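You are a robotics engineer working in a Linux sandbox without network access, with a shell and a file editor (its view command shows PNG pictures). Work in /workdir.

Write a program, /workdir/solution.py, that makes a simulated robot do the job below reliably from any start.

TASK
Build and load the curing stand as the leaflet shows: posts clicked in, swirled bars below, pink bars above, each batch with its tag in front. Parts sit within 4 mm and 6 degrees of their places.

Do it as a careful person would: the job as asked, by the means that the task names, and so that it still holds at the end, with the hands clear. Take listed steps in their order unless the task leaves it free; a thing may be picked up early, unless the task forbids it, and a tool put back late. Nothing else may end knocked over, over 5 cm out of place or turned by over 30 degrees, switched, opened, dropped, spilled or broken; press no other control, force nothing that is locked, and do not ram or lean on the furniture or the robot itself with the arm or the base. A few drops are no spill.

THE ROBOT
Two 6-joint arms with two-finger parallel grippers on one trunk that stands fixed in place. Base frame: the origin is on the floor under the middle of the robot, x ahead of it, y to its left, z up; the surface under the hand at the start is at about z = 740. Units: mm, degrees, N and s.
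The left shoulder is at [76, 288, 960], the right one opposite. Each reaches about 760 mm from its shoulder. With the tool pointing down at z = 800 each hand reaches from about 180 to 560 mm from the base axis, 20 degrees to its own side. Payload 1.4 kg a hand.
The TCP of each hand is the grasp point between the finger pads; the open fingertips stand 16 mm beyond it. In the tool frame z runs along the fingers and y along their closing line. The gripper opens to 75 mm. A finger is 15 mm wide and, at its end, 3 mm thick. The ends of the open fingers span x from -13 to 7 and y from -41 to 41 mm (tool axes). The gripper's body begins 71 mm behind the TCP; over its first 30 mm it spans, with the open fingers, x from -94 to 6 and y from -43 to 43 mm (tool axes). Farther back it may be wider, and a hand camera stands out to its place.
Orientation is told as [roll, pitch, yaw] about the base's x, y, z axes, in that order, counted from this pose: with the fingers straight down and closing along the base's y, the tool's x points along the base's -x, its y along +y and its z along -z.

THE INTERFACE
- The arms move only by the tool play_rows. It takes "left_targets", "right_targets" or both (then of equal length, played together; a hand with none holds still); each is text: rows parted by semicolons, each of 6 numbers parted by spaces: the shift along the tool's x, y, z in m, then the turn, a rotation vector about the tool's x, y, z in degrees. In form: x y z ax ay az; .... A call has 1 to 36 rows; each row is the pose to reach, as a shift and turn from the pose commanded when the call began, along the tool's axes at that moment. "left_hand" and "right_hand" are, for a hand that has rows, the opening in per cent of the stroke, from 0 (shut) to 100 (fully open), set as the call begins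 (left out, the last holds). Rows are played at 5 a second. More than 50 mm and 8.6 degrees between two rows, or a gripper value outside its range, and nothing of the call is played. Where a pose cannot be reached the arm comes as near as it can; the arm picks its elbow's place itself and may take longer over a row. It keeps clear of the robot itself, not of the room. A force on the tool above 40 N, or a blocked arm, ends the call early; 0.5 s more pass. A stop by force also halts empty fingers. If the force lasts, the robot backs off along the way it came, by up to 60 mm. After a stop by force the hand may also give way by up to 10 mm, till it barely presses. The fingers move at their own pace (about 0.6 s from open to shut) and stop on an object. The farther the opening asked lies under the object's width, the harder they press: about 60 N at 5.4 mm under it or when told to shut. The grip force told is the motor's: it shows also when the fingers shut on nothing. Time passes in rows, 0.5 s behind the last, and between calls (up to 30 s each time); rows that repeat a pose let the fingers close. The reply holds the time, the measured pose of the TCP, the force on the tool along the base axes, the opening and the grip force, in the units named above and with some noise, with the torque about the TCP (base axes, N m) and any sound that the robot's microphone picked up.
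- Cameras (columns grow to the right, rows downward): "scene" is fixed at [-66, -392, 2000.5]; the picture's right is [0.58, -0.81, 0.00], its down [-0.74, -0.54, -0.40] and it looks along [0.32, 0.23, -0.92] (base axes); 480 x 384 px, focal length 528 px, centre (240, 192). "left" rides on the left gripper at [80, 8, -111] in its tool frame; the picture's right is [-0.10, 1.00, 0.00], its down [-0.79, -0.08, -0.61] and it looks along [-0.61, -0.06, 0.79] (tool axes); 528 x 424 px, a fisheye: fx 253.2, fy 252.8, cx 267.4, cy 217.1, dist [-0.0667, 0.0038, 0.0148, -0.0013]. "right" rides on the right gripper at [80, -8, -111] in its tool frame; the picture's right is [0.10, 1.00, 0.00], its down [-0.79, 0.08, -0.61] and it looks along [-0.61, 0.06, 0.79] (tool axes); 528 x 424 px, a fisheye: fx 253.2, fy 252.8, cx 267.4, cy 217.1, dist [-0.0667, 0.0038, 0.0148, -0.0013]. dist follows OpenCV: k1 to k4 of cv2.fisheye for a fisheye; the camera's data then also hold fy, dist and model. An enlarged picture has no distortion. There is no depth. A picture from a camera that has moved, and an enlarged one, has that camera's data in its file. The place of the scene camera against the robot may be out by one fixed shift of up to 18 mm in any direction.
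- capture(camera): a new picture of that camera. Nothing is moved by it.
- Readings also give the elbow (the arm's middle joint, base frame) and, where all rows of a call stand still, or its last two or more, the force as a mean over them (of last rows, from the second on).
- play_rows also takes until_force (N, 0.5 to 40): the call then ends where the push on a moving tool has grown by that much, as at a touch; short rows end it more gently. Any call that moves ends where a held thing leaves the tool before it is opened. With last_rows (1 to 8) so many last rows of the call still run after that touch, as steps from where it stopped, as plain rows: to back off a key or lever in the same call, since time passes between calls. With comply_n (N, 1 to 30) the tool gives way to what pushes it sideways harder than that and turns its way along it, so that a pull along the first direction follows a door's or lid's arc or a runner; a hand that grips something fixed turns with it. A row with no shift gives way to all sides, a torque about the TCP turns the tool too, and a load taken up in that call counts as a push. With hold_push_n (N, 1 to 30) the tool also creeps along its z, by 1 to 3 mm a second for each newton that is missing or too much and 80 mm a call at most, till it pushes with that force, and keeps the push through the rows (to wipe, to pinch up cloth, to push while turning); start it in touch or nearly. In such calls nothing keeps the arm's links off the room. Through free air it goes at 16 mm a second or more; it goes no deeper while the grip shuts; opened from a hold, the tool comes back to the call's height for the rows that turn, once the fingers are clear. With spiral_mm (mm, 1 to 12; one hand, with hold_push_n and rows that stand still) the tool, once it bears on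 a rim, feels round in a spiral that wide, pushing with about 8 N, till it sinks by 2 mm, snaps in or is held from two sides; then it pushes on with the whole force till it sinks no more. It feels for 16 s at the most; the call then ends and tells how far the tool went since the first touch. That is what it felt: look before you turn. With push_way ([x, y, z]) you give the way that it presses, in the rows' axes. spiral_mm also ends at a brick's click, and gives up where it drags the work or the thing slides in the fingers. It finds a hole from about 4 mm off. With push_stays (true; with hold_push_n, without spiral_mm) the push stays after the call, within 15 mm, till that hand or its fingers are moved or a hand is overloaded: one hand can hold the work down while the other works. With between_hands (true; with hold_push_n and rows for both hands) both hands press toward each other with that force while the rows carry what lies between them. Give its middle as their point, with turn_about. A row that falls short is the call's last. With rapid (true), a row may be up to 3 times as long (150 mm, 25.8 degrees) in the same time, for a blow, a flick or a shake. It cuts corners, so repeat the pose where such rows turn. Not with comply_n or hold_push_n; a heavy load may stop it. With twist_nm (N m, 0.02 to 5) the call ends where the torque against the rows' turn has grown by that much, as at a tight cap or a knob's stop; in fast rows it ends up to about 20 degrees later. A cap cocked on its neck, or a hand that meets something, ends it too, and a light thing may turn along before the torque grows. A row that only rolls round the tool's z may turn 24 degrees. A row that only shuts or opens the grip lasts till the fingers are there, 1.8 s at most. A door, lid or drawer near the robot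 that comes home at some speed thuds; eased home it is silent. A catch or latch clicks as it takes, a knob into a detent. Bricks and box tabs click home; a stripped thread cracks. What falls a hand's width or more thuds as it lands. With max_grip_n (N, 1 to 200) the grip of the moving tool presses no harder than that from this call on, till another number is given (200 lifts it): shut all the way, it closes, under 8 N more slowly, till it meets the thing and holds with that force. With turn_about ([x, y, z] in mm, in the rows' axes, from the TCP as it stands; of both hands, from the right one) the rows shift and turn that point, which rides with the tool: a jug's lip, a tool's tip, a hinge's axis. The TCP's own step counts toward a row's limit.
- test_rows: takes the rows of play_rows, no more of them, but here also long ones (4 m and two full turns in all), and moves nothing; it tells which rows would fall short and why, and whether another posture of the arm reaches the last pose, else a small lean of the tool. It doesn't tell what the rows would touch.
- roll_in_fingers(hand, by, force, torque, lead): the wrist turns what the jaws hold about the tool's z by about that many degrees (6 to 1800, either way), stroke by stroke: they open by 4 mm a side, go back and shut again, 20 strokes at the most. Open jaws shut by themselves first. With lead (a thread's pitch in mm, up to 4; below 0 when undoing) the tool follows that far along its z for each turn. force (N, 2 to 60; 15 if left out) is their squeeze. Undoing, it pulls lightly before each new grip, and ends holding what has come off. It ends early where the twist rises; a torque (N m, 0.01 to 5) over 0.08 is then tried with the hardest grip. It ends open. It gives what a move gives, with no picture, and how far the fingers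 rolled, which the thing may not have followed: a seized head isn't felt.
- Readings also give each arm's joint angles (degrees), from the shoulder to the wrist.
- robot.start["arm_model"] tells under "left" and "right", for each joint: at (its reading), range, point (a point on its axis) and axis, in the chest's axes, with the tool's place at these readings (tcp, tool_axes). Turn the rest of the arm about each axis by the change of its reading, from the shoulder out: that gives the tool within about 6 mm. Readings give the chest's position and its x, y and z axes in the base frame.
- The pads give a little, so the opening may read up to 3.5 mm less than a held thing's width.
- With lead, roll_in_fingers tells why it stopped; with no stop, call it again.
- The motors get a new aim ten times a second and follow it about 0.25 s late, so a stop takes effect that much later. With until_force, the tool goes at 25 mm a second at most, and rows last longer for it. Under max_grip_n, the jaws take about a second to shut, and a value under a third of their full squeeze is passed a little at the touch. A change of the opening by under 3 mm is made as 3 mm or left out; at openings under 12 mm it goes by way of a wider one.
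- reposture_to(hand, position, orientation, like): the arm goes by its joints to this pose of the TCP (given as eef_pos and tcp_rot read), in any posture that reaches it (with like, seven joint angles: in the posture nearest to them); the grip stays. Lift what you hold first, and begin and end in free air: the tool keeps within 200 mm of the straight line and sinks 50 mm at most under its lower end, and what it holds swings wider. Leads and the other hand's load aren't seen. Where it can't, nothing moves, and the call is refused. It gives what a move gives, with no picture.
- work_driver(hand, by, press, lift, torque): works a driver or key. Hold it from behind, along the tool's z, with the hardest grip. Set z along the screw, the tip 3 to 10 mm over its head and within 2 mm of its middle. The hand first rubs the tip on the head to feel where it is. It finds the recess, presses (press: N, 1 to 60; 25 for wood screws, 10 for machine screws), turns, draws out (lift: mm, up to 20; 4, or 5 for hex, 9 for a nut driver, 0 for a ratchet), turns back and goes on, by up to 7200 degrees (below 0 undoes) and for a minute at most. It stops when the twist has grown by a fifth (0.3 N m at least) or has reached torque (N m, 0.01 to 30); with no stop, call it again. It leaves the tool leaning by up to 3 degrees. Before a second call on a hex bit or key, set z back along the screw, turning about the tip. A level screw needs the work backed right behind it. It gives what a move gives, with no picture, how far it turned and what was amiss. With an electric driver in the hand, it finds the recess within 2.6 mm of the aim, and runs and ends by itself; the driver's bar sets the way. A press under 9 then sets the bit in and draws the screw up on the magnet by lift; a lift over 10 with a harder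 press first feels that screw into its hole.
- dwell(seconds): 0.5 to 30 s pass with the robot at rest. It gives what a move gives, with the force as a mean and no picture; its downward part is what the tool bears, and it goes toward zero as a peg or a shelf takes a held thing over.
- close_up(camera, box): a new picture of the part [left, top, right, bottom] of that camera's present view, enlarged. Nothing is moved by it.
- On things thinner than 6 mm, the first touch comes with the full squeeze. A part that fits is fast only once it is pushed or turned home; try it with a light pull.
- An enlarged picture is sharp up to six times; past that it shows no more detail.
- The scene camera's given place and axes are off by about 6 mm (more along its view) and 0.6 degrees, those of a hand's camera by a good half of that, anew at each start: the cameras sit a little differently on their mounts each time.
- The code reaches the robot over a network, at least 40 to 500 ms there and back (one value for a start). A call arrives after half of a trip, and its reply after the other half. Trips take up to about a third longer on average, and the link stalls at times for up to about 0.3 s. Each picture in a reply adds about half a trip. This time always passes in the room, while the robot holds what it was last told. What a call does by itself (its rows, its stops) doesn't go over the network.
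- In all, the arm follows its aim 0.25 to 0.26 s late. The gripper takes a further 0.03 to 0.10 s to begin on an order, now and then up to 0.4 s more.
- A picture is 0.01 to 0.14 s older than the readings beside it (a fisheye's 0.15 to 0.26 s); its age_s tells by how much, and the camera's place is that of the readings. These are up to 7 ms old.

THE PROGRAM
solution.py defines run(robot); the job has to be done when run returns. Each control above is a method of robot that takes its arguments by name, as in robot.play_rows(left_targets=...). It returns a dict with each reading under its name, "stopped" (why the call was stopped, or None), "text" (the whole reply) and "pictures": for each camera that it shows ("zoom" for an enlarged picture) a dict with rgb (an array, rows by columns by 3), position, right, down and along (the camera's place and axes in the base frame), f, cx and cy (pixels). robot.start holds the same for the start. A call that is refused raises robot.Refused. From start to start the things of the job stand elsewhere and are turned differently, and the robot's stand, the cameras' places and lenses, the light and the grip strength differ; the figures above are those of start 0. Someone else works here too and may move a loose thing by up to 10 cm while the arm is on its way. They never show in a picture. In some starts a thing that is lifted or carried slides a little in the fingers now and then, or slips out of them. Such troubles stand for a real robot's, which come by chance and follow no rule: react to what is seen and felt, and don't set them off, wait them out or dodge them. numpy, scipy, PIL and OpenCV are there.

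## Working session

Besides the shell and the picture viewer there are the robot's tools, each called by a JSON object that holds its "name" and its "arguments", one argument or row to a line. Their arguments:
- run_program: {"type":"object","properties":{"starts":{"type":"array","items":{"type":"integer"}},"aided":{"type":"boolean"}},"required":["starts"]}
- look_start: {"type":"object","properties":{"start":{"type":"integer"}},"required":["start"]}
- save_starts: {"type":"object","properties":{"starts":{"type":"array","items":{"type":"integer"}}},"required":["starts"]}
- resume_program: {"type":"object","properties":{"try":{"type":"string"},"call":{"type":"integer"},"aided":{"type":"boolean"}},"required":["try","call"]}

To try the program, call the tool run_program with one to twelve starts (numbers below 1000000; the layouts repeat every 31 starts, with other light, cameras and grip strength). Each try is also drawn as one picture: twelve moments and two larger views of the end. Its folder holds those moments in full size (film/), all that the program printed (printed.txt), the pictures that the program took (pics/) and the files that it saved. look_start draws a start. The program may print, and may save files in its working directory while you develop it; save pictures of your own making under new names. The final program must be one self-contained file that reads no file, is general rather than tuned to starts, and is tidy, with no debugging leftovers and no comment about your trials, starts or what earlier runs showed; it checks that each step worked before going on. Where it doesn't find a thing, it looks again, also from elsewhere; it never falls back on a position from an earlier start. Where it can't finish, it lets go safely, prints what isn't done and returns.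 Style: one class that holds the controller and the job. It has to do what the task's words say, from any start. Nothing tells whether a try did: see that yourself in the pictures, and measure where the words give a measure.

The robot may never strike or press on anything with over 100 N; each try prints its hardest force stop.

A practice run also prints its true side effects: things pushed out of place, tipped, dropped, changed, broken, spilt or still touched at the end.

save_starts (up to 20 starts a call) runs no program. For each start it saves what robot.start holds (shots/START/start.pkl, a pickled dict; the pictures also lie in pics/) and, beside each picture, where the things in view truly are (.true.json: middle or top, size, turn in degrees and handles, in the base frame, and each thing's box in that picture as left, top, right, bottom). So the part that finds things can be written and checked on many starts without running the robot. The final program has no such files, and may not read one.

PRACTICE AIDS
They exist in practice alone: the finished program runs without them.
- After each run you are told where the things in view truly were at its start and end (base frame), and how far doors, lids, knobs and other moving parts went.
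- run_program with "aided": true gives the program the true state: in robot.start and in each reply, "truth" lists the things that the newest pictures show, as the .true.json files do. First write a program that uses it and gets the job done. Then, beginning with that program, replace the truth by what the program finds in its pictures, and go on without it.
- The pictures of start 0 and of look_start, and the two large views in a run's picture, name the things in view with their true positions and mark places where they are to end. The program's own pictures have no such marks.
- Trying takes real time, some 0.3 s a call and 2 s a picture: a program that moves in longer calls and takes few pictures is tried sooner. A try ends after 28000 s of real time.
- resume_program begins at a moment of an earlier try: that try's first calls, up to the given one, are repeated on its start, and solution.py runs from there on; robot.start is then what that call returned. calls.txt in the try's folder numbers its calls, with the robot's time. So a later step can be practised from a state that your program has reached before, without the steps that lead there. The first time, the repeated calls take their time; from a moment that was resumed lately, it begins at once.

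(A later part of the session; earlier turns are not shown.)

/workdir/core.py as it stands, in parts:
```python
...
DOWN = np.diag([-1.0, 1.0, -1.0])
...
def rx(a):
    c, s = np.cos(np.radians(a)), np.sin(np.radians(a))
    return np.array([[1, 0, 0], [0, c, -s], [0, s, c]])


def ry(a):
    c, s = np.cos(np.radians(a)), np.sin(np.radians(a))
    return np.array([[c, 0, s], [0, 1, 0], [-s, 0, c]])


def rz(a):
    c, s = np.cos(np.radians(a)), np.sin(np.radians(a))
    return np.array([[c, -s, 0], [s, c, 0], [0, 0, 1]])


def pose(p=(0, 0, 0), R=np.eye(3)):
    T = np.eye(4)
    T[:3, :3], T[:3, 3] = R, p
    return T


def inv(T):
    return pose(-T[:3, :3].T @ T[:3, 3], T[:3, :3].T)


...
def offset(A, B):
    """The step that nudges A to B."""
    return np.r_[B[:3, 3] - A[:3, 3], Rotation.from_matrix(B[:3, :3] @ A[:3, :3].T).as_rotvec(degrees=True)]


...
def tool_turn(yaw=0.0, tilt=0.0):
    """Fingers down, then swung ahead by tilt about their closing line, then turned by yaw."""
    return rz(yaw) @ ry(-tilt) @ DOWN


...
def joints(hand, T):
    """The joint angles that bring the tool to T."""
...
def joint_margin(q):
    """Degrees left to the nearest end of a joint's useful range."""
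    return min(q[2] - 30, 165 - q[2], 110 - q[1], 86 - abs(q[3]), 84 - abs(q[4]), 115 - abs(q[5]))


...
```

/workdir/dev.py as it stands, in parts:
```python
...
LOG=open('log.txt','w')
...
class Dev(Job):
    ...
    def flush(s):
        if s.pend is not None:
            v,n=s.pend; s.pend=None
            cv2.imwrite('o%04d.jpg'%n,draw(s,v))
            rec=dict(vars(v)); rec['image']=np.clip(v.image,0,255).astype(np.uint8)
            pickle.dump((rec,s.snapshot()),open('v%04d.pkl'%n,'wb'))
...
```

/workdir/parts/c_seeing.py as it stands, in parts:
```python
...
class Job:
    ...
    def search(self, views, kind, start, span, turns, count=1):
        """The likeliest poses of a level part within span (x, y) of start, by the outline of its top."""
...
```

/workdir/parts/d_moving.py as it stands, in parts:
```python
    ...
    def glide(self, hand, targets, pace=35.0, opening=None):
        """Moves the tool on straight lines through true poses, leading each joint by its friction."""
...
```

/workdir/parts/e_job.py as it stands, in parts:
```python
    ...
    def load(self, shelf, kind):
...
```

```bash
cd /workdir && cat parts/d_moving.py parts/e_job.py
```

```text
    # ------------------------------------------------------------ moving

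    def note(self, *words):
        pass

    def play(self, hand, aims, opening=None, **options):
        """Commands the tool through the poses, one to a row; False where the robot stopped on the way."""
        path = [self.aim[hand]]
        for aim in aims:
            last, step = path[-1], offset(path[-1], aim)
            n = int(max(np.linalg.norm(step[:3]) / 48, np.linalg.norm(step[3:]) / 8.3)) + 1
            path += [nudged(last, step * k / n) for k in range(1, n + 1)]
        if opening is not None:
            options[hand + '_hand'] = float(np.clip(opening / 0.75, 0, 100))
        for first in range(1, len(path), 36):
            chunk = path[first:first + 36]
            rows = [offset(np.eye(4), inv(self.aim[hand]) @ aim) * [1e-3, 1e-3, 1e-3, 1, 1, 1] for aim in chunk]
            options[hand + '_targets'] = ';'.join(' '.join('%.5f' % v for v in row) for row in rows)
            self.reply = self.robot.play_rows(**options)
            self.aim[hand] = self.reading(hand) if self.reply['stopped'] else chunk[-1]
            if self.reply['stopped']:
                self.note('STOP', self.reply['stopped'])
                return False
        return True

    def glide(self, hand, targets, pace=35.0, opening=None):
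        """Moves the tool on straight lines through true poses, leading each joint by its friction."""
        corners = [self.reading(hand)] + [self.read_pose(hand, T) for T in targets]
        start = mark = joints(hand, corners[0])
        band = self.band[hand]
        lead = np.clip((joints(hand, self.aim[hand]) - start - SAG) / band, -0.6, 0.6)
        aims, run = [], np.zeros(6)
        for A, B in zip(corners, corners[1:]):
            step = offset(A, B)
            n = int(1.5 * max(np.linalg.norm(step[:3]) / pace, np.linalg.norm(step[3:]) / 6)) + 2
            for u in np.minimum(np.arange(1, n + 2) / n, 1):
                q = joints(hand, nudged(A, step * u * u * (3 - 2 * u)))
                moved = np.abs(q - mark) > 0.04
                run = np.where(moved, np.where(run * (q - mark) > 0, run, 0) + q - mark, run)
                lead, mark = np.where(moved, np.sign(q - mark), lead), np.where(moved, q, mark)
                aims.append(chain(hand, q + SAG + lead * band)[0])
        arrived = self.play(hand, aims, opening)
        self.note('glide', hand, offset(corners[-1], self.reading(hand)), 'lag', (joints(hand, self.aim[hand]) - joints(hand, self.reading(hand)) - SAG) * lead, 'run', run)
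        return arrived

    def settle(self, hand, T, free=True):
        """Shakes the joints out of their friction about a true pose, with a shake that dies away."""
        q = joints(hand, self.read_pose(hand, T)) + SAG
        swing = self.band[hand] * [1, 1, -1, -1, 1, 1]
        aims = [chain(hand, q + swing * size * (-1) ** (k // 2))[0] for k, size in enumerate(np.linspace(1.35, 0.5, 20))]
        done = self.play(hand, aims + [chain(hand, q)[0]] * 2)
        if done and free:
            hanging = chain(hand, joints(hand, self.reading(hand)) + SAG)[0]
            self.note('settle', hand, offset(self.aim[hand], hanging))
            self.aim[hand] = nudged(self.aim[hand], 0.8 * offset(self.aim[hand], hanging))
        return done

    def set_fingers(self, hand, opening, force=None):
        options = {} if force is None else {'max_grip_n': force}
        self.play(hand, [self.aim[hand]] * (3 if opening else 7), opening, **options)

    # ------------------------------------------------------------ planning

    def reaches(self, hand, T, margin=6.0):
        return joint_margin(joints(hand, self.read_pose(hand, T))) >= margin

    def obstacles(self, skip=()):
        solid = [(part.T, BOXES[part.kind]) for part in self.parts
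                 if part.T is not None and part.hand is None and not any(part is other for other in skip)]
        return solid + self.keep_out

    @staticmethod
    def collides(T, points, obstacles, margin):
        """Whether points carried at T come within the margin of the table or an obstacle."""
        points = apply(T, points)
        if points[:, 2].min() < TABLE + margin - 2:
            return True
        for frame, boxes in obstacles:
            near = points[inside(points, frame, np.array([(boxes[:, 0].min(0), boxes[:, 1].max(0))]), margin)]
            if len(near) and inside(near, frame, boxes, margin).any():
                return True
        return False

    def lifts(self, hand, T, height):
        """Ways up from T to a height; where the arm falls short there, the tool leans or draws back."""
        top = raised(T, max(height - T[2, 3], 0))
        if self.reaches(hand, top, 2):
            return [[top]]
        inward = unit((shoulder(hand) - T[:3, 3]) * [1, 1, 0])
        ways = []
        for step in (np.r_[-np.eye(3)[0] * 10, 0, 0, 0], np.r_[inward * 10, 0, 0, 0],
                     np.r_[inward * 4, 2 * np.cross(inward, [0, 0, -1]) * -1]):
            for k in range(1, 16):
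                if self.reaches(hand, nudged(top, step * k), 2):
                    ways.append([nudged(top, step * k)])
                    break
        return ways

    def passable(self, hand, corners, points, obstacles):
        """Whether the straight lines between poses are within reach and clear, the more so far from their ends."""
        for A, B in zip(corners, corners[1:]):
            step = offset(A, B)
            n = int(max(np.linalg.norm(step[:3]) / 14, np.linalg.norm(step[3:]) / 6)) + 1
            for k in range(1, n + 1):
                T = nudged(A, step * k / n)
                away = min(np.linalg.norm(T[:2, 3] - end[:2, 3]) for end in (corners[0], corners[-1]))
                if (k % 3 == 0 and not self.reaches(hand, T, 0)) or self.collides(T, points, obstacles, np.clip(0.3 * away, 1, 14)):
                    return False
        return True

    def route(self, hand, start, goal, points, obstacles):
        """The corners of a clear way, as low as may be, from start to goal; None if there is none."""
        for height in np.arange(max(start[2, 3], goal[2, 3]), 1030, 20):
            for up, down in product(self.lifts(hand, start, height), self.lifts(hand, goal, height)):
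                corners = [start] + up + down + [goal]
                if self.passable(hand, corners, points, obstacles):
                    return [B for A, B in zip(corners, corners[1:]) if np.abs(offset(A, B)).max() > 0.5 or B is goal]
        return None

    def held(self, hand):
        return next((part for part in self.parts if part.hand == hand), None)

    @staticmethod
    def load_points(kind, grip):
        return apply(grip, np.vstack([lattice(low, high, 16) for low, high in BOXES[kind]]))

    def travel(self, hand, goal, opening=None):
        """Takes the tool, with what it holds, round everything to a true pose."""
        other = 'left' if hand == 'right' else 'right'
        if np.linalg.norm(self.reading(other)[:3, 3] - REST[other][:3, 3]) > 30 and goal is not REST[hand]:
            self.travel(other, REST[other])
        part = self.held(hand)
        points = np.vstack([hand_points(self.opening(hand))] + ([hand_points(opening)] if opening else [])
                           + ([self.load_points(part.kind, part.grip)] if part else []))
        corners = self.route(hand, self.true_pose(hand), goal, points, self.obstacles())
        if corners is None:
            raise Trouble('the %s hand finds no clear way' % hand)
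        if not self.glide(hand, corners, 30 if part else 40, opening):
            raise Trouble('the %s hand was stopped: %s' % (hand, self.reply['stopped']))

    # ------------------------------------------------------------ finding the parts

    def look_from(self, hand, place, yaw=0.0, tilt=0.0, opening=None):
        """A view from a place, or from the nearest one toward the resting place that the arm reaches."""
        T = pose(place, tool_turn(yaw, tilt))
        for _ in range(40):
            if self.reaches(hand, T, 8):
                break
            T = nudged(T, np.r_[8 * unit((REST[hand][:3, 3] - T[:3, 3]) * [1, 1, 0]), 0, 0, 0])
        self.travel(hand, T, opening)
        return self.capture(hand)

    def survey_shelves(self, hand):
        first = self.view_from(hand, self.robot.start['pictures'][hand])
        first.opening = self.robot.start[hand + '_opening']
        middle = 0.0 if self.bottom.T is None else self.bottom.T[1, 3]
        for x, y in ((340, 50), (320, -70), (320, 160), (400, 50), (270, 50)):
            view = self.look_from(hand, (x, middle + y * SIDE[hand], 985), opening=75)
            self.calibrate([first, view])
            self.adopt(view, self.find_shelves(view))
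            if view.support.get('bottom shelf', 0) > 0.7 and self.green.T is not None:
                return
        raise Trouble('the shelves were not found')

    def survey_rack(self, hand):
        for x, y in ((45, 70), (20, 0), (60, 130)):
            view = self.look_from(hand, (*apply(self.bottom.T, (x, y * SIDE[hand], 0))[:2], 915), tilt=22)
            self.register(view)
            if self.rack.T is None and (guess := self.find_rack(view)):
                self.adopt(view, guess)
            if self.rack.T is not None:
                return view
        raise Trouble('the rack was not found')

    def survey_side(self, hand, xs):
        """Views along the strip of table on the hand's side of the shelves."""
        views = []
        for x in xs:
            views.append(self.look_from(hand, (x, self.bottom.T[1, 3] + 215 * SIDE[hand], 915), yaw=-80 * SIDE[hand]))
            self.register(views[-1])
        return views

    def add_bars(self, views, side):
        start = pose((410, self.bottom.T[1, 3] + 250 * side, TABLE + BAR[2]))
        for support, kind, T in self.bar_candidates(views, start, (270, 150), 100):
            if len(self.of_kind(kind)) < 6 and not self.occupied(apply(T, lattice(3 - BAR, BAR - 3, 12))):
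                self.note('bar', kind, support, T[:2, 3], heading(T))
                self.new_part(kind, T)

    def of_kind(self, kind):
        return [part for part in self.parts if part.kind == kind and part.T is not None]

    def survey(self):
        rack_views = []
        for hand in SIDE:
            self.travel(hand, REST[hand])
        for hand in ('left', 'right'):
            self.survey_shelves(hand)
            rack_views.append(self.survey_rack(hand))
            if hand == 'left':
                for y in RACK_POSTS:
                    self.new_part('post', self.rack.T @ pose((0, y, RACK[2])))
                leaflet = self.rack.T @ pose((52, 0, -RACK[2]), ry(15))
                kit = pose(self.bottom.T[:3, 3])
                self.keep_out += [(leaflet, np.array([((0, -250, 0), (60, 250, 400))], float)),
                                  (kit, np.array([((-260, -700, 0), (200, -415, 70))], float))]
            x = self.bottom.T[0, 3]
            self.add_bars(self.survey_side(hand, (x + 70, x - 60, x - 180)), SIDE[hand])
        places = [self.rack.T @ pose((0, y, 15)) for y in RACK_TAGS]
        face = lattice((-1.5, -20, 0), (-1.5, 20, 16), 4)
        places.sort(key=lambda T: np.median(self.colours(rack_views, T, face) @ PINK))
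        self.swirl_tag, self.rose_tag = self.new_part('swirl tag', places[0]), self.new_part('rose tag', places[1])

    # ------------------------------------------------------------ taking and setting parts

    def plan(self, hand, part, T, grasp, goal, lean=0.0):
        """A way for a hand to take a part, counted as lying at T, and bring it to the goal, or None."""
        style = STYLES[part.kind]
        pad = apply(grasp, PAD)
        taking = pose(pad) @ pose(R=rx(lean)) @ pose(-pad) @ grasp
        pick, place = T @ taking, goal @ grasp
        if not all(self.reaches(hand, tool, margin) for tool, margin in (
                (pick, 5), (place, 7), (raised(pick, style.clear), 2), (raised(place, style.depth + 25), 4))):
            return None
        others = self.obstacles([part])
        for opening in (style.width + 16, style.width + 11, style.width + 8):
            if not any(self.collides(raised(pick, z), hand_points(opening), others, 2) for z in (0, 15, 30)):
                break
        else:
            return None
        if any(self.collides(raised(place, z), hand_points(style.width + 8), others, 2) for z in (0, 15, 30)):
            return None
        points = np.vstack([hand_points(style.width), self.load_points(part.kind, inv(grasp))])
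        if self.route(hand, raised(pick, style.depth + 8), raised(place, style.depth + 12), points, others) is None:
            return None
        return Bag(hand=hand, part=part, turn=inv(part.T) @ T, grasp=grasp, taking=taking, opening=opening)

    @staticmethod
    def grasp_at(kind, yaw, tilt):
        """The tool's pose in a part's frame."""
        R = tool_turn(yaw, tilt)
        return pose(np.array([0, 0, STYLES[kind].height]) - R @ PAD, R)

    def follow(self, view, part):
        """Refits a part that stands where it was last seen; False if it is not there."""
        if part.number < len(self.marks):
            return view.support.get(part.kind, 0) > 0.7
        T, support = self.fit([view], part, part.T, STYLES[part.kind].spread)
        self.note('follow', part.kind, offset(part.T, T), support)
        if support > 0.62:
            part.T = T
        return support > 0.62

    def check_grip(self, view, part):
        """Refits the held part in the tool's frame."""
        bare = Bag(**{**vars(view), 'tool': np.eye(4), 'alone': True})
        grip, support = self.fit([bare], part, part.grip, (2.5, 0.3, 2.5, 0.4, 2.5, 0.4))
        self.note('grip', part.kind, offset(part.grip, grip), support)
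        if support > 0.5:
            part.grip = grip

    def take(self, plan):
        hand, part, style = plan.hand, plan.part, STYLES[plan.part.kind]
        part.T = part.T @ plan.turn
        for _ in range(3):
            hover = raised(part.T @ plan.taking, style.clear)
            self.travel(hand, hover, plan.opening)
            self.settle(hand, hover)
            if not self.follow(self.look(hand), part):
                raise Trouble('the %s is not where it was' % part.kind)
            hover = raised(part.T @ plan.taking, style.clear)
            if np.linalg.norm(offset(self.true_pose(hand), hover)[:3]) < 10:
                break
        self.settle(hand, hover)
        self.glide(hand, [part.T @ plan.taking], 15)
        self.note('at grasp', offset(part.T @ plan.taking, self.true_pose(hand)))
        step = offset(inv(plan.taking), inv(self.true_pose(hand)) @ part.T) * [1, 0, 1, 0, 1, 0]
        self.set_fingers(hand, 0, style.force)
        self.note('closed', self.opening(hand), self.reply[hand + '_grip_force'])
        if not style.width - 5 < self.opening(hand) < style.width + 2:
            self.set_fingers(hand, plan.opening)
            self.glide(hand, [hover], 15)
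            raise Trouble('the fingers missed the %s' % part.kind)
        part.hand, part.grip, part.seat = hand, nudged(inv(plan.grasp), step), None
        self.glide(hand, [raised(part.T @ plan.taking, style.depth + 10)], 10)

    def line_up(self, part, base, seat, height, slack):
        """Steers the held part, by sight, to a height over its seat on the base part."""
        hand = part.hand
        self.travel(hand, raised(base.T @ seat, height + 8) @ inv(part.grip))
        for k in range(6):
            self.settle(hand, raised(base.T @ seat, height + (5 if k == 0 else 0)) @ inv(part.grip))
            view = self.look(hand)
            self.check_grip(view, part)
            miss = offset(view.tool @ part.grip, raised(base.T @ seat, height))
            self.note('miss', miss, view.support)
            if k and np.linalg.norm(miss[:2]) < slack and np.abs(miss[3:]).max() < 1.0:
                return

    def put(self, part, base, seat):
        hand, style = part.hand, STYLES[part.kind]
        for _ in range(3):
            self.line_up(part, base, seat, style.depth + 4, style.slack)
            self.glide(hand, [raised(base.T @ seat, -4) @ inv(part.grip)], 5)
            miss = offset(base.T @ seat, self.true_pose(hand) @ part.grip)
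            self.note('down', miss, self.reply[hand + '_wrist_force'])
            if miss[2] < 3:
                return
            self.glide(hand, [raised(base.T @ seat, style.depth + 10) @ inv(part.grip)], 10)
        raise Trouble('the %s does not go in' % part.kind)

    def let_go(self, part, base, seat):
        hand, style = part.hand, STYLES[part.kind]
        self.set_fingers(hand, style.width + 9)
        part.hand, part.T = None, base.T @ seat
        self.glide(hand, [raised(self.true_pose(hand), style.clear)], 12)
        view = self.look(hand)
        T, support = self.fit([view], part, part.T, (2, 2, 3, 2, 2, 2))
        self.note('result', part.kind, offset(base.T @ seat, T), support)
        part.seat = seat

    def bar_plan(self, bars, goal):
        for bar, lean, tilt, hand, flip in product(bars, (0, 7, -7, 14, -14), (10, 20, 0, 28, -10, 35), SIDE, (0, 180)):
            plan = self.plan(hand, bar, bar.T @ pose(R=rz(flip)), self.grasp_at(bar.kind, 0, tilt), goal, lean)
            if plan:
                self.note('plan', bar.number, hand, 'tilt', tilt, 'lean', lean, 'flip', flip)
                return plan
        return None

    def load(self, shelf, kind):
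        seats = [pose((0, y, POCKET_FLOOR + BAR[2])) for y in POCKETS]
        while True:
            bars = self.of_kind(kind)
            loose = sorted((bar for bar in bars if bar.seat is None), key=lambda bar: bar.T[0, 3])
            filled = {k: bar for bar in bars for k, seat in enumerate(seats) if bar.seat is seat}
            if not loose:
                return
            side = np.sign(np.mean([bar.T[1, 3] for bar in loose]) - shelf.T[1, 3])
            k = min((k for k in range(6) if k not in filled), key=lambda k: side * k)
            plan = self.bar_plan(loose[:2], shelf.T @ seats[k])
            if plan is None:
                plan = self.bar_plan([bar for j, bar in filled.items() if side * j > side * k], shelf.T @ seats[k])
            while plan is None and 0 <= k + side < 6:
                k += int(side)
                plan = None if k in filled else self.bar_plan(loose[:2], shelf.T @ seats[k])
            if plan is None:
                raise Trouble('no arm reaches')
            self.note('pocket', k)
            self.checkpoint('bar')
            self.take(plan)
            self.put(plan.part, shelf, seats[k])
            self.let_go(plan.part, shelf, seats[k])

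    def checkpoint(self, name):
        pass

    def work(self):
        self.survey()
        self.load(self.bottom, 'swirled bar')


def run(robot):
    Job(robot).work()
```

```bash
cd /workdir && cat dev.py off.py build.sh solution.py mont.py; ls runs/011_start0 runs/011_start0/film; sed -n 60,110p runs/011_start0/calls.txt | cut -c1-200
```

```text
"""development wrapper: logs, overlays, checkpoints"""
import pickle,glob,time,os,traceback
import numpy as np
np.set_printoptions(precision=2,suppress=True,linewidth=220)
import core
from core import *
LOG=open('log.txt','w')
class Proxy:
    def __init__(s,r): s._r=r; s.n=0; s.start=r.start; s.Refused=r.Refused; s.truth=None
    def __getattr__(s,k):
        f=getattr(s._r,k)
        def g(**kw):
            s.n+=1; r=f(**kw)
            if 'truth' in r: s.truth=r['truth']
            return r
        return g
def fmt(x):
    if isinstance(x,dict): return ' '.join(f'{k[0]}{fmt(v)}' for k,v in x.items())
    if isinstance(x,(float,np.floating)): return '%.2f'%x
    if isinstance(x,(np.ndarray,list,tuple)):
        try: return '['+' '.join('%.1f'%v if abs(v)>=3 else '%.2f'%v for v in np.ravel(x))+']'
        except Exception: return str(x)
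    return str(x)
def draw(j,v,sc=2,extra=()):
    im=np.clip(v.image[:,:,::-1],0,255).astype(np.uint8); im=cv2.resize(im,None,fx=sc,fy=sc,interpolation=cv2.INTER_CUBIC)
    for p,T in [(p,j.pose_in(v,p)) for p in j.parts if p.T is not None]+list(extra):
        rows=j.showing(v,p,T)
        if not len(rows): continue
        w=borne_out(j.scan(v,rows,T,2)[0])
        for u,ww in zip(pixels_of(v,apply(T,rows[:,:3])),w):
            x,y=((u+.5)*sc).astype(int); im[max(y-1,0):y+1,max(x-1,0):x+1]=(255,0,0) if ww>.4 else (0,0,255)
    return im
class Dev(Job):
    def __init__(s,robot):
        s.pend=None; s.rec=[]
        super().__init__(Proxy(robot))
    def note(s,*w): print(s.robot.n,'%.0f'%s.reply['t'],*[fmt(x) for x in w],file=LOG,flush=True)
    def flush(s):
        if s.pend is not None:
            v,n=s.pend; s.pend=None
            cv2.imwrite('o%04d.jpg'%n,draw(s,v))
            rec=dict(vars(v)); rec['image']=np.clip(v.image,0,255).astype(np.uint8)
            pickle.dump((rec,s.snapshot()),open('v%04d.pkl'%n,'wb'))
    def view_from(s,h,pic):
        s.flush(); v=super().view_from(h,pic); s.pend=(v,s.robot.n); return v
    def play(s,*a,**k):
        s.flush(); return super().play(*a,**k)
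    def register(s,v,g=None):
        pre=s.true_pose(v.hand,v.read); super().register(v,g); s.note('look',v.hand,v.tool[:3,3],'jump',offset(pre,v.tool),v.support)
    def snapshot(s):
        d={k:v for k,v in vars(s).items() if k not in('robot','pend','rec')}; d['reply']={k:v for k,v in s.reply.items() if k!='pictures'}; return d
    def checkpoint(s,name):
        s.flush(); pickle.dump(s.snapshot(),open('ck%04d_%s.pkl'%(s.robot.n,name),'wb')); s.note('CHECKPOINT',name)
    @classmethod
    def restore(cls,robot,path):
        s=cls.__new__(cls); vars(s).update(pickle.load(open(path,'rb'))); s.pend=None; s.robot=Proxy(robot); s.robot.n=int(os.path.basename(path)[2:6]); return s
def guarded(j,f):
    try: f()
    except Exception: traceback.print_exc(file=LOG); LOG.flush(); print(traceback.format_exc()[-600:])
    j.flush(); j.checkpoint('end')
import pickle,json,glob,time
import numpy as np
np.set_printoptions(precision=2,suppress=True,linewidth=200)
exec(''.join(open(f).read() for f in sorted(glob.glob('/workdir/parts/*.py'))))
from mont import mont
def truth(s): return json.load(open(f'/workdir/shots/{s}/pics/000_scene.true.json'))['things']
def setread(j,h,T,op=75):
    j.reply=dict(j.reply); j.reply[h+'_eef_pos']=T[:3,3]; j.reply[h+'_tcp_rot']=Rotation.from_matrix(T[:3,:3]@DOWN).as_euler('xyz',degrees=True); j.reply[h+'_opening']=op
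def load10(s):
    j=Job(Bag(start=pickle.load(open(f'/workdir/shots/{s}/start.pkl','rb'))))
    log,_=pickle.load(open(f'/workdir/runs/010_start{s}/log.pkl','rb')); V=[]
    for e in log:
        setread(j,e['h'],e['read']); V.append(j.view_from(e['h'],e['pic']))
    for h in SIDE: j.calibrate([v for v in V if v.hand==h])
    return j,V
def draw(j,v,extra=(),sc=1,parts=None):
    im=np.clip(v.image[:,:,::-1],0,255).astype(np.uint8); im=cv2.resize(im,None,fx=sc,fy=sc,interpolation=cv2.INTER_CUBIC)
    for p,T in [(p,j.pose_in(v,p)) for p in (j.parts if parts is None else parts) if p.T is not None]+list(extra):
        rows=j.showing(v,p,T)
        if not len(rows): continue
        e,w=nearest_edges(j.scan(v,rows,T,2)[0])
        for u,ww in zip(pixels_of(v,apply(T,rows[:,:3])),w):
            x,y=((u+.5)*sc).astype(int); im[y,x]=(255,0,0) if ww>.4 else (0,0,255)
            if sc>1: im[y-1:y+1,x-1:x+1]=im[y,x]
    return im
cat /workdir/parts/*.py > /workdir/core.py
import sys
sys.path.insert(0,'/workdir')
from dev import *
def run(robot):
    j=Dev(robot); guarded(j,j.work)
import cv2, numpy as np, glob, sys
def mont(fs,out,cols=4,h=None,label=True):
    ims=[cv2.imread(f) if isinstance(f,str) else f for f in fs]
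    H=h or max(i.shape[0] for i in ims)
    ims=[cv2.resize(i,(int(i.shape[1]*H/i.shape[0]),H),interpolation=cv2.INTER_CUBIC if H>i.shape[0] else cv2.INTER_AREA) for i in ims]
    W=max(i.shape[1] for i in ims)
    rows=(len(ims)+cols-1)//cols
    o=np.zeros((rows*H,min(cols,len(ims))*W,3),np.uint8)
    for k,i in enumerate(ims):
        i=i.copy()
        if label and isinstance(fs[k],str): cv2.putText(i,fs[k].split('/')[-1][:-4],(4,16),0,0.5,(0,255,255),1)
        o[k//cols*H:k//cols*H+H,k%cols*W:k%cols*W+i.shape[1]]=i
    cv2.imwrite(out,o)
if __name__=='__main__':
    out=sys.argv[1]; cols=int(sys.argv[2]); h=int(sys.argv[3])
    mont(sys.argv[4:],out,cols,h or None)
runs/011_start0:
calls.txt
ck0023_bar.pkl
ck0037_end.pkl
film
film.png
log.txt
o0002.jpg
o0004.jpg
o0006.jpg
o0008.jpg
o0010.jpg
o0012.jpg
o0015.jpg
o0017.jpg
o0019.jpg
o0021.jpg
o0023.jpg
o0026.jpg
o0029.jpg
o0032.jpg
pics
printed.txt
solution.py
v0002.pkl
v0004.pkl
v0006.pkl
v0008.pkl
v0010.pkl
v0012.pkl
v0015.pkl
v0017.pkl
v0019.pkl
v0021.pkl
v0023.pkl
v0026.pkl
v0029.pkl
v0032.pkl

runs/011_start0/film:
00_0s.png
01_7s.png
02_23s.png
03_30s.png
04_40s.png
05_48s.png
06_61s.png
07_70s.png
08_75s.png
09_83s.png
10_96s.png
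11_99s.png
```

```bash
cd /workdir && cut -c1-330 runs/011_start0/calls.txt | sed -n 22,40p; python3 mont.py /tmp/m.png 3 384 runs/011_start0/film/07*.png runs/011_start0/film/09*.png runs/011_start0/film/10*.png runs/011_start0/o0026.jpg runs/011_start0/o0029.jpg runs/011_start0/o0032.jpg
```

```text
22 61.3 s play_rows
23 61.4 s capture
24 70.4 s play_rows
25 75.5 s play_rows
26 75.7 s capture
27 77.6 s play_rows
28 82.8 s play_rows
29 83.0 s capture
30 84.9 s play_rows
31 90.0 s play_rows
32 90.2 s capture
33 91.3 s play_rows
34 92.2 s play_rows
35 95.9 s play_rows
36 97.4 s play_rows
37 99.1 s play_rows
```

View /tmp/m.png

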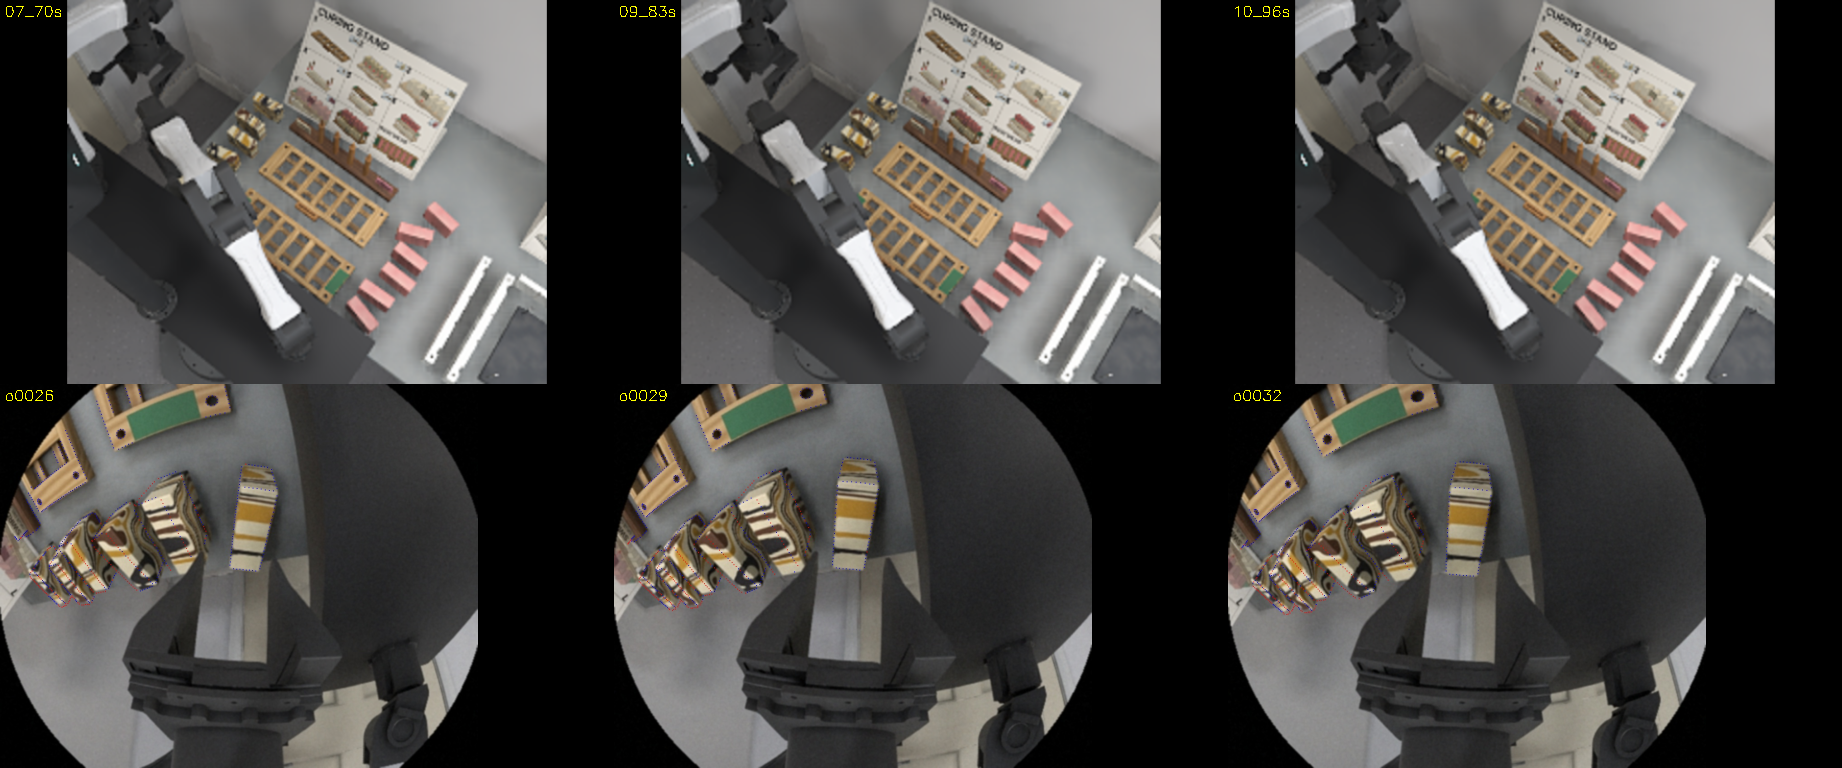

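```bash
cd /workdir && cat > /tmp/a.py <<'E'
import pickle,sys
sys.path.insert(0,'/workdir')
import numpy as np
np.set_printoptions(precision=1,suppress=True)
for n in (26,29,32):
    rec,s=pickle.load(open(f'runs/011_start0/v{n:04d}.pkl','rb'))
    print(n,s['reply']['text'][:900]); print(s['aim']['right'][:3,3])
s=pickle.load(open('runs/011_start0/ck0037_end.pkl','rb')); print(s['reply']['text'])
E
python3 /tmp/a.py
```

```text
26 t: 75.5
left_eef_pos: [309.8, 333.3, 959.5]
left_tcp_rot: [-0.5, 2.9, -3.0]
left_wrist_force: [-3.1, 0.1, -1.8]
left_wrist_torque: [-0.03, -0.08, -0.08]
left_opening: 75.0
left_grip_force: 0.1
left_joint angles: [-6.1, 7.9, 0.0, 101.3, 73.6, 89.9, -9.1]
left_elbow: [116.0, 306.0, 1220.9]
right_eef_pos: [212.3, 144.3, 858.5]
right_tcp_rot: [0.0, -11.3, 73.3]
right_wrist_force: [-0.5, -1.0, -1.1]
right_wrist_torque: [0.0, -0.01, -0.03]
right_opening: 44.0
right_grip_force: 0.0
right_joint angles: [71.1, 47.9, 0.0, 63.7, 57.2, 89.6, -2.1]
right_elbow: [129.9, -95.8, 1137.0]
right joints allow a turn about the tool's z of: [120.0, -120.0]
chest position: [-0.1, 0.0, 960.1]
chest axes: [[1.0, 0.0, 0.0], [0.0, 1.0, 0.0], [0.0, 0.0, 1.0]]
[212.7 145.4 854.7]
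29 t: 82.8
left_eef_pos: [310.0, 333.4, 959.6]
left_tcp_rot: [-0.5, 2.9, -3.0]
left_wrist_force: [-3.0, -0.1, -0.1]
left_wrist_torque: [-0.02, -0.03, -0.09]
left_opening: 75.0
left_grip_force: 0.1
left_joint angles: [-6.1, 8.0, 0.0, 101.3, 73.7, 89.9, -9.1]
left_elbow: [116.0, 306.0, 1220.9]
right_eef_pos: [204.2, 153.7, 850.3]
right_tcp_rot: [0.6, -12.6, 71.6]
right_wrist_force: [-1.3, -2.4, -0.9]
right_wrist_torque: [0.09, -0.02, 0.02]
right_opening: 44.0
right_grip_force: 0.1
right_joint angles: [72.1, 48.4, 0.0, 64.7, 54.3, 89.5, 0.5]
right_elbow: [127.1, -93.0, 1134.9]
right joints allow a turn about the tool's z of: [120.0, -120.0]
chest position: [-0.1, 0.0, 960.1]
chest axes: [[1.0, 0.0, 0.0], [0.0, 1.0, 0.0], [0.0, 0.0, 1.0]]
[204.4 154.2 848.3]
32 t: 90.0
left_eef_pos: [309.9, 333.6, 959.7]
left_tcp_rot: [-0.5, 2.9, -2.9]
left_wrist_force: [-2.7, 0.1, -1.3]
left_wrist_torque: [-0.05, -0.05, -0.06]
left_opening: 75.0
left_grip_force: 0.1
left_joint angles: [-6.1, 8.0, 0.0, 101.2, 73.7, 90.0, -9.0]
left_elbow: [116.0, 306.0, 1220.9]
right_eef_pos: [203.3, 151.4, 845.2]
right_tcp_rot: [0.7, -12.7, 71.2]
right_wrist_force: [-1.0, -2.7, -0.5]
right_wrist_torque: [0.02, 0.01, 0.02]
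right_opening: 44.0
right_grip_force: 0.1
right_joint angles: [72.1, 47.8, 0.0, 66.9, 52.5, 89.5, 0.9]
right_elbow: [126.1, -95.2, 1137.1]
right joints allow a turn about the tool's z of: [120.0, -40.0]
chest position: [-0.1, 0.0, 960.1]
chest axes: [[1.0, 0.0, 0.0], [0.0, 1.0, 0.0], [0.0, 0.0, 1.0]]
[203.6 152.3 844.2]
t: 99.1
left_eef_pos: [310.1, 333.6, 959.7]
left_tcp_rot: [-0.5, 2.9, -2.9]
left_wrist_force: [-2.9, -0.6, -0.1]
left_wrist_torque: [-0.04, -0.08, -0.05]
left_opening: 75.0
left_grip_force: 0.1
left_joint angles: [-6.1, 8.0, 0.0, 101.2, 73.7, 90.0, -9.0]
left_elbow: [117.0, 306.0, 1221.2]
right_eef_pos: [203.2, 156.6, 869.6]
right_tcp_rot: [1.0, -12.9, 71.5]
right_wrist_force: [2.0, 2.4, -0.5]
right_wrist_torque: [0.03, -0.06, -0.08]
right_opening: 44.2
right_grip_force: 0.0
right_joint angles: [72.2, 48.1, 0.0, 60.9, 58.1, 89.1, 0.7]
right_elbow: [126.0, -94.0, 1136.1]
right joints allow a turn about the tool's z of: [120.0, -120.0]
chest position: [-0.1, 0.0, 960.1]
chest axes: [[1.0, 0.0, 0.0], [0.0, 1.0, 0.0], [0.0, 0.0, 1.0]]
```

```bash
cd /workdir && cat > solution.py <<'E'
import sys
sys.path.insert(0,'/workdir')
from dev import *
def run(robot):
    j=Dev(robot)
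    def test(hand,Ts):
        rows=[offset(np.eye(4), inv(j.aim[hand]) @ T) * [1e-3,1e-3,1e-3,1,1,1] for T in Ts]
        try: r=robot.test_rows(**{hand+'_targets':';'.join(' '.join('%.5f'%v for v in row) for row in rows)})
        except robot.Refused as e: return 'REFUSED '+str(e)
        return {k:v for k,v in r.items() if k!='pictures'}
    print(test('right',[pose((203,152,z),tool_turn(71,12)) for z in (900,880,860,840,820,800,790)]),file=LOG)
    print(test('right',[pose((x,152,790),tool_turn(71,12)) for x in (330,310,290,270,250,230,210,190)]),file=LOG)
    print(test('right',[pose((x,-260,790),tool_turn(90,12)) for x in (330,310,290,270,250,230,210,190,170,150,130)]),file=LOG)
    print(test('right',[pose((x,-260,790),tool_turn(-90,12)) for x in (330,310,290,270,250,230,210,190,170,150,130)]),file=LOG)
    print(test('right',[pose((x,-100,790),tool_turn(0,0)) for x in (330,310,290,270,250,230,210,190,170,150,130)]),file=LOG)
    print(test('right',[pose((300,-100,790),tool_turn(0,0))]),file=LOG)
    LOG.flush()
E
```

```text
(no output)
```

{"name": "run_program", "arguments": {
  "starts": [0]
}}

```text
start 0: the program ran to its end; ended at 1 s after 6 calls; force stops 0; side effects: none; picture: runs/012_start0/film.png
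truly, at the start (base frame, mm): bottom slatted shelf middle [408.0, -118.0, 748.0], turned -92.0 degrees; green-ended shelf middle [243.0, -127.0, 748.0], turned -93.0 degrees; swirled soap bar middle [209.0, 144.0, 770.0], turned -111.0 degrees; swirled soap bar middle [273.0, 133.0, 770.0], turned -90.0 degrees; swirled soap bar middle [337.0, 144.0, 770.0], turned -81.0 degrees; swirled soap bar middle [403.0, 133.0, 770.0], turned -92.0 degrees; swirled soap bar middle [458.0, 150.0, 770.0], turned -94.0 degrees; swirled soap bar middle [528.0, 144.0, 770.0], turned -86.0 degrees; batch tag middle [538.0, 32.0, 764.0], turned -94.0 degrees; rose clay soap bar middle [210.0, -376.0, 770.0], turned -106.0 degrees; rose clay soap bar middle [267.0, -377.0, 770.0], turned -90.0 degrees; rose clay soap bar middle [330.0, -396.0, 770.0], turned -94.0 degrees; rose clay soap bar middle [389.0, -393.0, 770.0], turned -95.0 degrees; rose clay soap bar middle [450.0, -371.0, 770.0], turned -70.0 degrees; rose clay soap bar middle [523.0, -404.0, 770.0], turned -102.0 degrees; batch tag middle [520.0, -238.0, 764.0], turned -94.0 degrees
truly, at the end (base frame, mm): bottom slatted shelf middle [408.0, -118.0, 748.0], turned -92.0 degrees; green-ended shelf middle [243.0, -127.0, 748.0], turned -93.0 degrees; swirled soap bar middle [209.0, 144.0, 770.0], turned -111.0 degrees; swirled soap bar middle [273.0, 133.0, 770.0], turned -90.0 degrees; swirled soap bar middle [337.0, 144.0, 770.0], turned -81.0 degrees; swirled soap bar middle [403.0, 133.0, 770.0], turned -92.0 degrees; swirled soap bar middle [458.0, 150.0, 770.0], turned -94.0 degrees; swirled soap bar middle [528.0, 144.0, 770.0], turned -86.0 degrees; batch tag middle [538.0, 32.0, 764.0], turned -94.0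 degrees; rose clay soap bar middle [210.0, -376.0, 770.0], turned -106.0 degrees; rose clay soap bar middle [267.0, -377.0, 770.0], turned -90.0 degrees; rose clay soap bar middle [330.0, -396.0, 770.0], turned -94.0 degrees; rose clay soap bar middle [389.0, -393.0, 770.0], turned -95.0 degrees; rose clay soap bar middle [450.0, -371.0, 770.0], turned -70.0 degrees; rose clay soap bar middle [523.0, -404.0, 770.0], turned -102.0 degrees; batch tag middle [520.0, -238.0, 764.0], turned -94.0 degrees
```

```bash
cd /workdir && cat runs/012_start0/log.txt | cut -c1-1200
```

```text
{'stopped': None, 'text': 'right hand would fall short: row 1, 2, 3, 4, 5, 6, 7 (row 1: the arm would meet the other arm; short by 210.0 mm and 38.0 degrees; no clear posture reaches the last pose from here)', 'right hand would fall short': 'row 1, 2, 3, 4, 5, 6, 7 (row 1: the arm would meet the other arm; short by 210.0 mm and 38.0 degrees; no clear posture reaches the last pose from here)'}
{'stopped': None, 'text': 'right hand would fall short: row 1, 2, 3, 4, 5, 6, 7, 8 (row 1: the arm would meet the other arm; short by 258.0 mm and 44.0 degrees; no clear posture reaches the last pose from here)', 'right hand would fall short': 'row 1, 2, 3, 4, 5, 6, 7, 8 (row 1: the arm would meet the other arm; short by 258.0 mm and 44.0 degrees; no clear posture reaches the last pose from here)'}
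{'stopped': None, 'text': "right hand would fall short: row 7, 8, 9, 10, 11 (row 7: the arm would meet the robot's body; short by 19.0 mm and 0.0 degrees; no clear posture reaches the last pose from here)", 'right hand would fall short': "row 7, 8, 9, 10, 11 (row 7: the arm would meet the robot's body; short by 19.0 mm and 0.0 degrees; no clear posture reaches the last pose from here)"}
{'stopped': None, 'text': "right hand would fall short: row 7, 8, 9, 10, 11 (row 7: the arm would meet the robot's body; short by 18.0 mm and 0.0 degrees; no clear posture reaches the last pose from here)", 'right hand would fall short': "row 7, 8, 9, 10, 11 (row 7: the arm would meet the robot's body; short by 18.0 mm and 0.0 degrees; no clear posture reaches the last pose from here)"}
{'stopped': None, 'text': "right hand would fall short: row 10, 11 (row 10: the arm would meet the robot's body; short by 21.0 mm and 0.0 degrees; no clear posture reaches the last pose from here)", 'right hand would fall short': "row 10, 11 (row 10: the arm would meet the robot's body; short by 21.0 mm and 0.0 degrees; no clear posture reaches the last pose from here)"}
{'stopped': None, 'text': 'every row is in reach', 'every row is in reach': ''}
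```

```bash
cd /workdir && cat > solution.py <<'E'
import sys,re
sys.path.insert(0,'/workdir')
from dev import *
def run(robot):
    j=Dev(robot)
    j.glide('left',[pose((320,420,960),DOWN)]); j.glide('right',[pose((360,-300,900),DOWN)])
    out=[]
    def test(hand,Ts):
        rows=[offset(np.eye(4), inv(j.aim[hand]) @ T) * [1e-3,1e-3,1e-3,1,1,1] for T in Ts]
        try: r=robot.test_rows(**{hand+'_targets':';'.join(' '.join('%.5f'%v for v in row) for row in rows)})
        except robot.Refused as e: return 'REFUSED '+str(e)
        return r['text']
    for y in (-450,-400,-330,-260,-150,-50,50,150):
      for z in (790,850,920):
        for yaw,tilt,lean in ((0,0,0),(0,20,0),(90,0,0),(90,0,12),(-90,0,0),(-90,0,-12),(90,25,0),(-90,25,0)):
            R=rz(yaw)@rx(lean)@ry(-tilt)@DOWN
            xs=[x for x in range(300,99,-10)]
            Ts=[pose((x,y,z),R) for x in xs]
            if min(joint_margin(joints('right',T)) for T in Ts[:12])<-8: continue
            t=test('right',Ts)
            m=re.search(r'\(row (\d+): ([^;]*); short by ([\d.]+) mm and ([\d.]+)',t)
            if m: print(y,z,yaw,tilt,lean,'xlim',xs[int(m[1])-1],'+',m[3],m[4],m[2][-16:],file=LOG); out.append((y,z,yaw,tilt,lean,xs[int(m[1])-1],float(m[3]),float(m[4]),m[2]))
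            else: print(y,z,yaw,tilt,lean,t[:60],file=LOG)
    pickle.dump(out,open('body.pkl','wb'))
    LOG.flush()
E
```

```text
(no output)
```

{"name": "run_program", "arguments": {
  "starts": [0]
}}

```text
start 0: the program ran to its end; ended at 32 s after 142 calls; force stops 0; side effects: none; picture: runs/013_start0/film.png
truly, at the start (base frame, mm): bottom slatted shelf middle [408.0, -118.0, 748.0], turned -92.0 degrees; green-ended shelf middle [243.0, -127.0, 748.0], turned -93.0 degrees; swirled soap bar middle [209.0, 144.0, 770.0], turned -111.0 degrees; swirled soap bar middle [273.0, 133.0, 770.0], turned -90.0 degrees; swirled soap bar middle [337.0, 144.0, 770.0], turned -81.0 degrees; swirled soap bar middle [403.0, 133.0, 770.0], turned -92.0 degrees; swirled soap bar middle [458.0, 150.0, 770.0], turned -94.0 degrees; swirled soap bar middle [528.0, 144.0, 770.0], turned -86.0 degrees; batch tag middle [538.0, 32.0, 764.0], turned -94.0 degrees; rose clay soap bar middle [210.0, -376.0, 770.0], turned -106.0 degrees; rose clay soap bar middle [267.0, -377.0, 770.0], turned -90.0 degrees; rose clay soap bar middle [330.0, -396.0, 770.0], turned -94.0 degrees; rose clay soap bar middle [389.0, -393.0, 770.0], turned -95.0 degrees; rose clay soap bar middle [450.0, -371.0, 770.0], turned -70.0 degrees; rose clay soap bar middle [523.0, -404.0, 770.0], turned -102.0 degrees; batch tag middle [520.0, -238.0, 764.0], turned -94.0 degrees
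truly, at the end (base frame, mm): bottom slatted shelf middle [408.0, -118.0, 748.0], turned -92.0 degrees; green-ended shelf middle [243.0, -127.0, 748.0], turned -93.0 degrees; swirled soap bar middle [209.0, 144.0, 770.0], turned -111.0 degrees; swirled soap bar middle [273.0, 133.0, 770.0], turned -90.0 degrees; swirled soap bar middle [337.0, 144.0, 770.0], turned -81.0 degrees; swirled soap bar middle [403.0, 133.0, 770.0], turned -92.0 degrees; swirled soap bar middle [458.0, 150.0, 770.0], turned -94.0 degrees; swirled soap bar middle [528.0, 144.0, 770.0], turned -86.0 degrees; batch tag middle [538.0, 32.0, 764.0], turned -94.0 degrees; rose clay soap bar middle [210.0, -376.0, 770.0], turned -106.0 degrees; rose clay soap bar middle [267.0, -377.0, 770.0], turned -90.0 degrees; rose clay soap bar middle [330.0, -396.0, 770.0], turned -94.0 degrees; rose clay soap bar middle [389.0, -393.0, 770.0], turned -95.0 degrees; rose clay soap bar middle [450.0, -371.0, 770.0], turned -70.0 degrees; rose clay soap bar middle [523.0, -404.0, 770.0], turned -102.0 degrees; batch tag middle [520.0, -238.0, 764.0], turned -94.0 degrees
```

```bash
cd /workdir && cat > /tmp/a.py <<'E'
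import pickle
o=pickle.load(open('/workdir/runs/013_start0/body.pkl','rb'))
cfg=((0,0,0),(0,20,0),(90,0,0),(90,0,12),(-90,0,0),(-90,0,-12),(90,25,0),(-90,25,0))
print('        ',cfg)
for z in (790,850,920):
  for y in (-450,-400,-330,-260,-150,-50,50,150):
    s=''
    for c in cfg:
        e=[r for r in o if r[:2]==(y,z) and r[2:5]==c]
        s+=('%4d+%-3d%s '%(e[0][5],e[0][6],'B' if 'body' in e[0][8] else e[0][8][-6:]) if e else '   -').ljust(13)
    print(z,'%4d'%y,s)
print(set(r[8] for r in o))
E
python3 /tmp/a.py
```

```text
         ((0, 0, 0), (0, 20, 0), (90, 0, 0), (90, 0, 12), (-90, 0, 0), (-90, 0, -12), (90, 25, 0), (-90, 25, 0))
790 -450  160+11 B     180+12 B       -          210+8  ulder)    -            -            -          220+8  B    
790 -400  160+11 B     280+4  B     220+9  B     210+5  B     220+8  B     210+5  B       -          220+8  B    
790 -330  190+4  B     280+4  B     220+9  B     210+5  B     220+7  B     210+5  B     220+7  B     220+7  B    
790 -260  190+9  B     280+4  B     220+9  B     210+5  B     220+7  B     210+5  B     220+7  B     220+7  B    
790 -150  160+11 B     280+4  B     220+9  B     210+5  B       -          210+8  ulder)  220+8  B       -         
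790  -50  160+11 B     280+4  B     220+9  B     210+5  B       -            -          220+7  B       -         
790   50  160+11 B     280+4  B     220+9  B     210+5  B       -            -          220+9  B       -         
790  150    -          280+4  B       -            -            -            -          220+9  B       -         
850 -450  160+11 B     170+5  B       -          210+8  ulder)  110+9  B       -            -          130+6  B    
850 -400  160+12 B     170+4  B     200+9  B     200+7  B     200+9  B     200+7  B       -          200+10 B    
850 -330  210+9  B     240+10 B     200+9  B     200+7  B     200+9  B     200+7  B     200+10 B     200+10 B    
850 -260  210+11 B     250+6  B     200+9  B     200+7  B     200+9  B     200+7  B     200+10 B     200+10 B    
850 -150  160+11 B     170+5  B     200+9  B     200+7  B       -          210+8  ulder)  200+10 B       -         
850  -50  160+11 B     170+5  B     200+8  B     200+7  B       -            -          200+10 B       -         
850   50  160+11 B     170+4  B     200+9  B     200+7  B       -            -          200+10 B       -         
850  150    -          170+5  B       -            -            -            -          200+10 B       -         
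920 -450    -            -            -          210+8  ulder)    -            -            -          120+13 B    
920 -400  110+11 B     130+10 B     180+8  B     160+10 B     100+12 B       -            -          110+9  B    
920 -330  170+13 B     230+9  B     180+8  B     170+5  B     180+4  B     160+10 B     170+11 ulder)  180+12 B    
920 -260  170+9  B     230+11 B     170+9  B     160+5  B     180+8  B     170+5  B     180+12 B     190+11 ulder) 
920 -150    -            -            -            -            -          210+8  ulder)  100+10 B       -         
920  -50    -            -            -            -            -            -            -            -         
920   50    -            -            -            -            -            -            -            -         
920  150    -            -            -            -            -            -            -            -         
{"the arm would meet the robot's body", 'joint 6 at its end (1 is at the shoulder)'}
```

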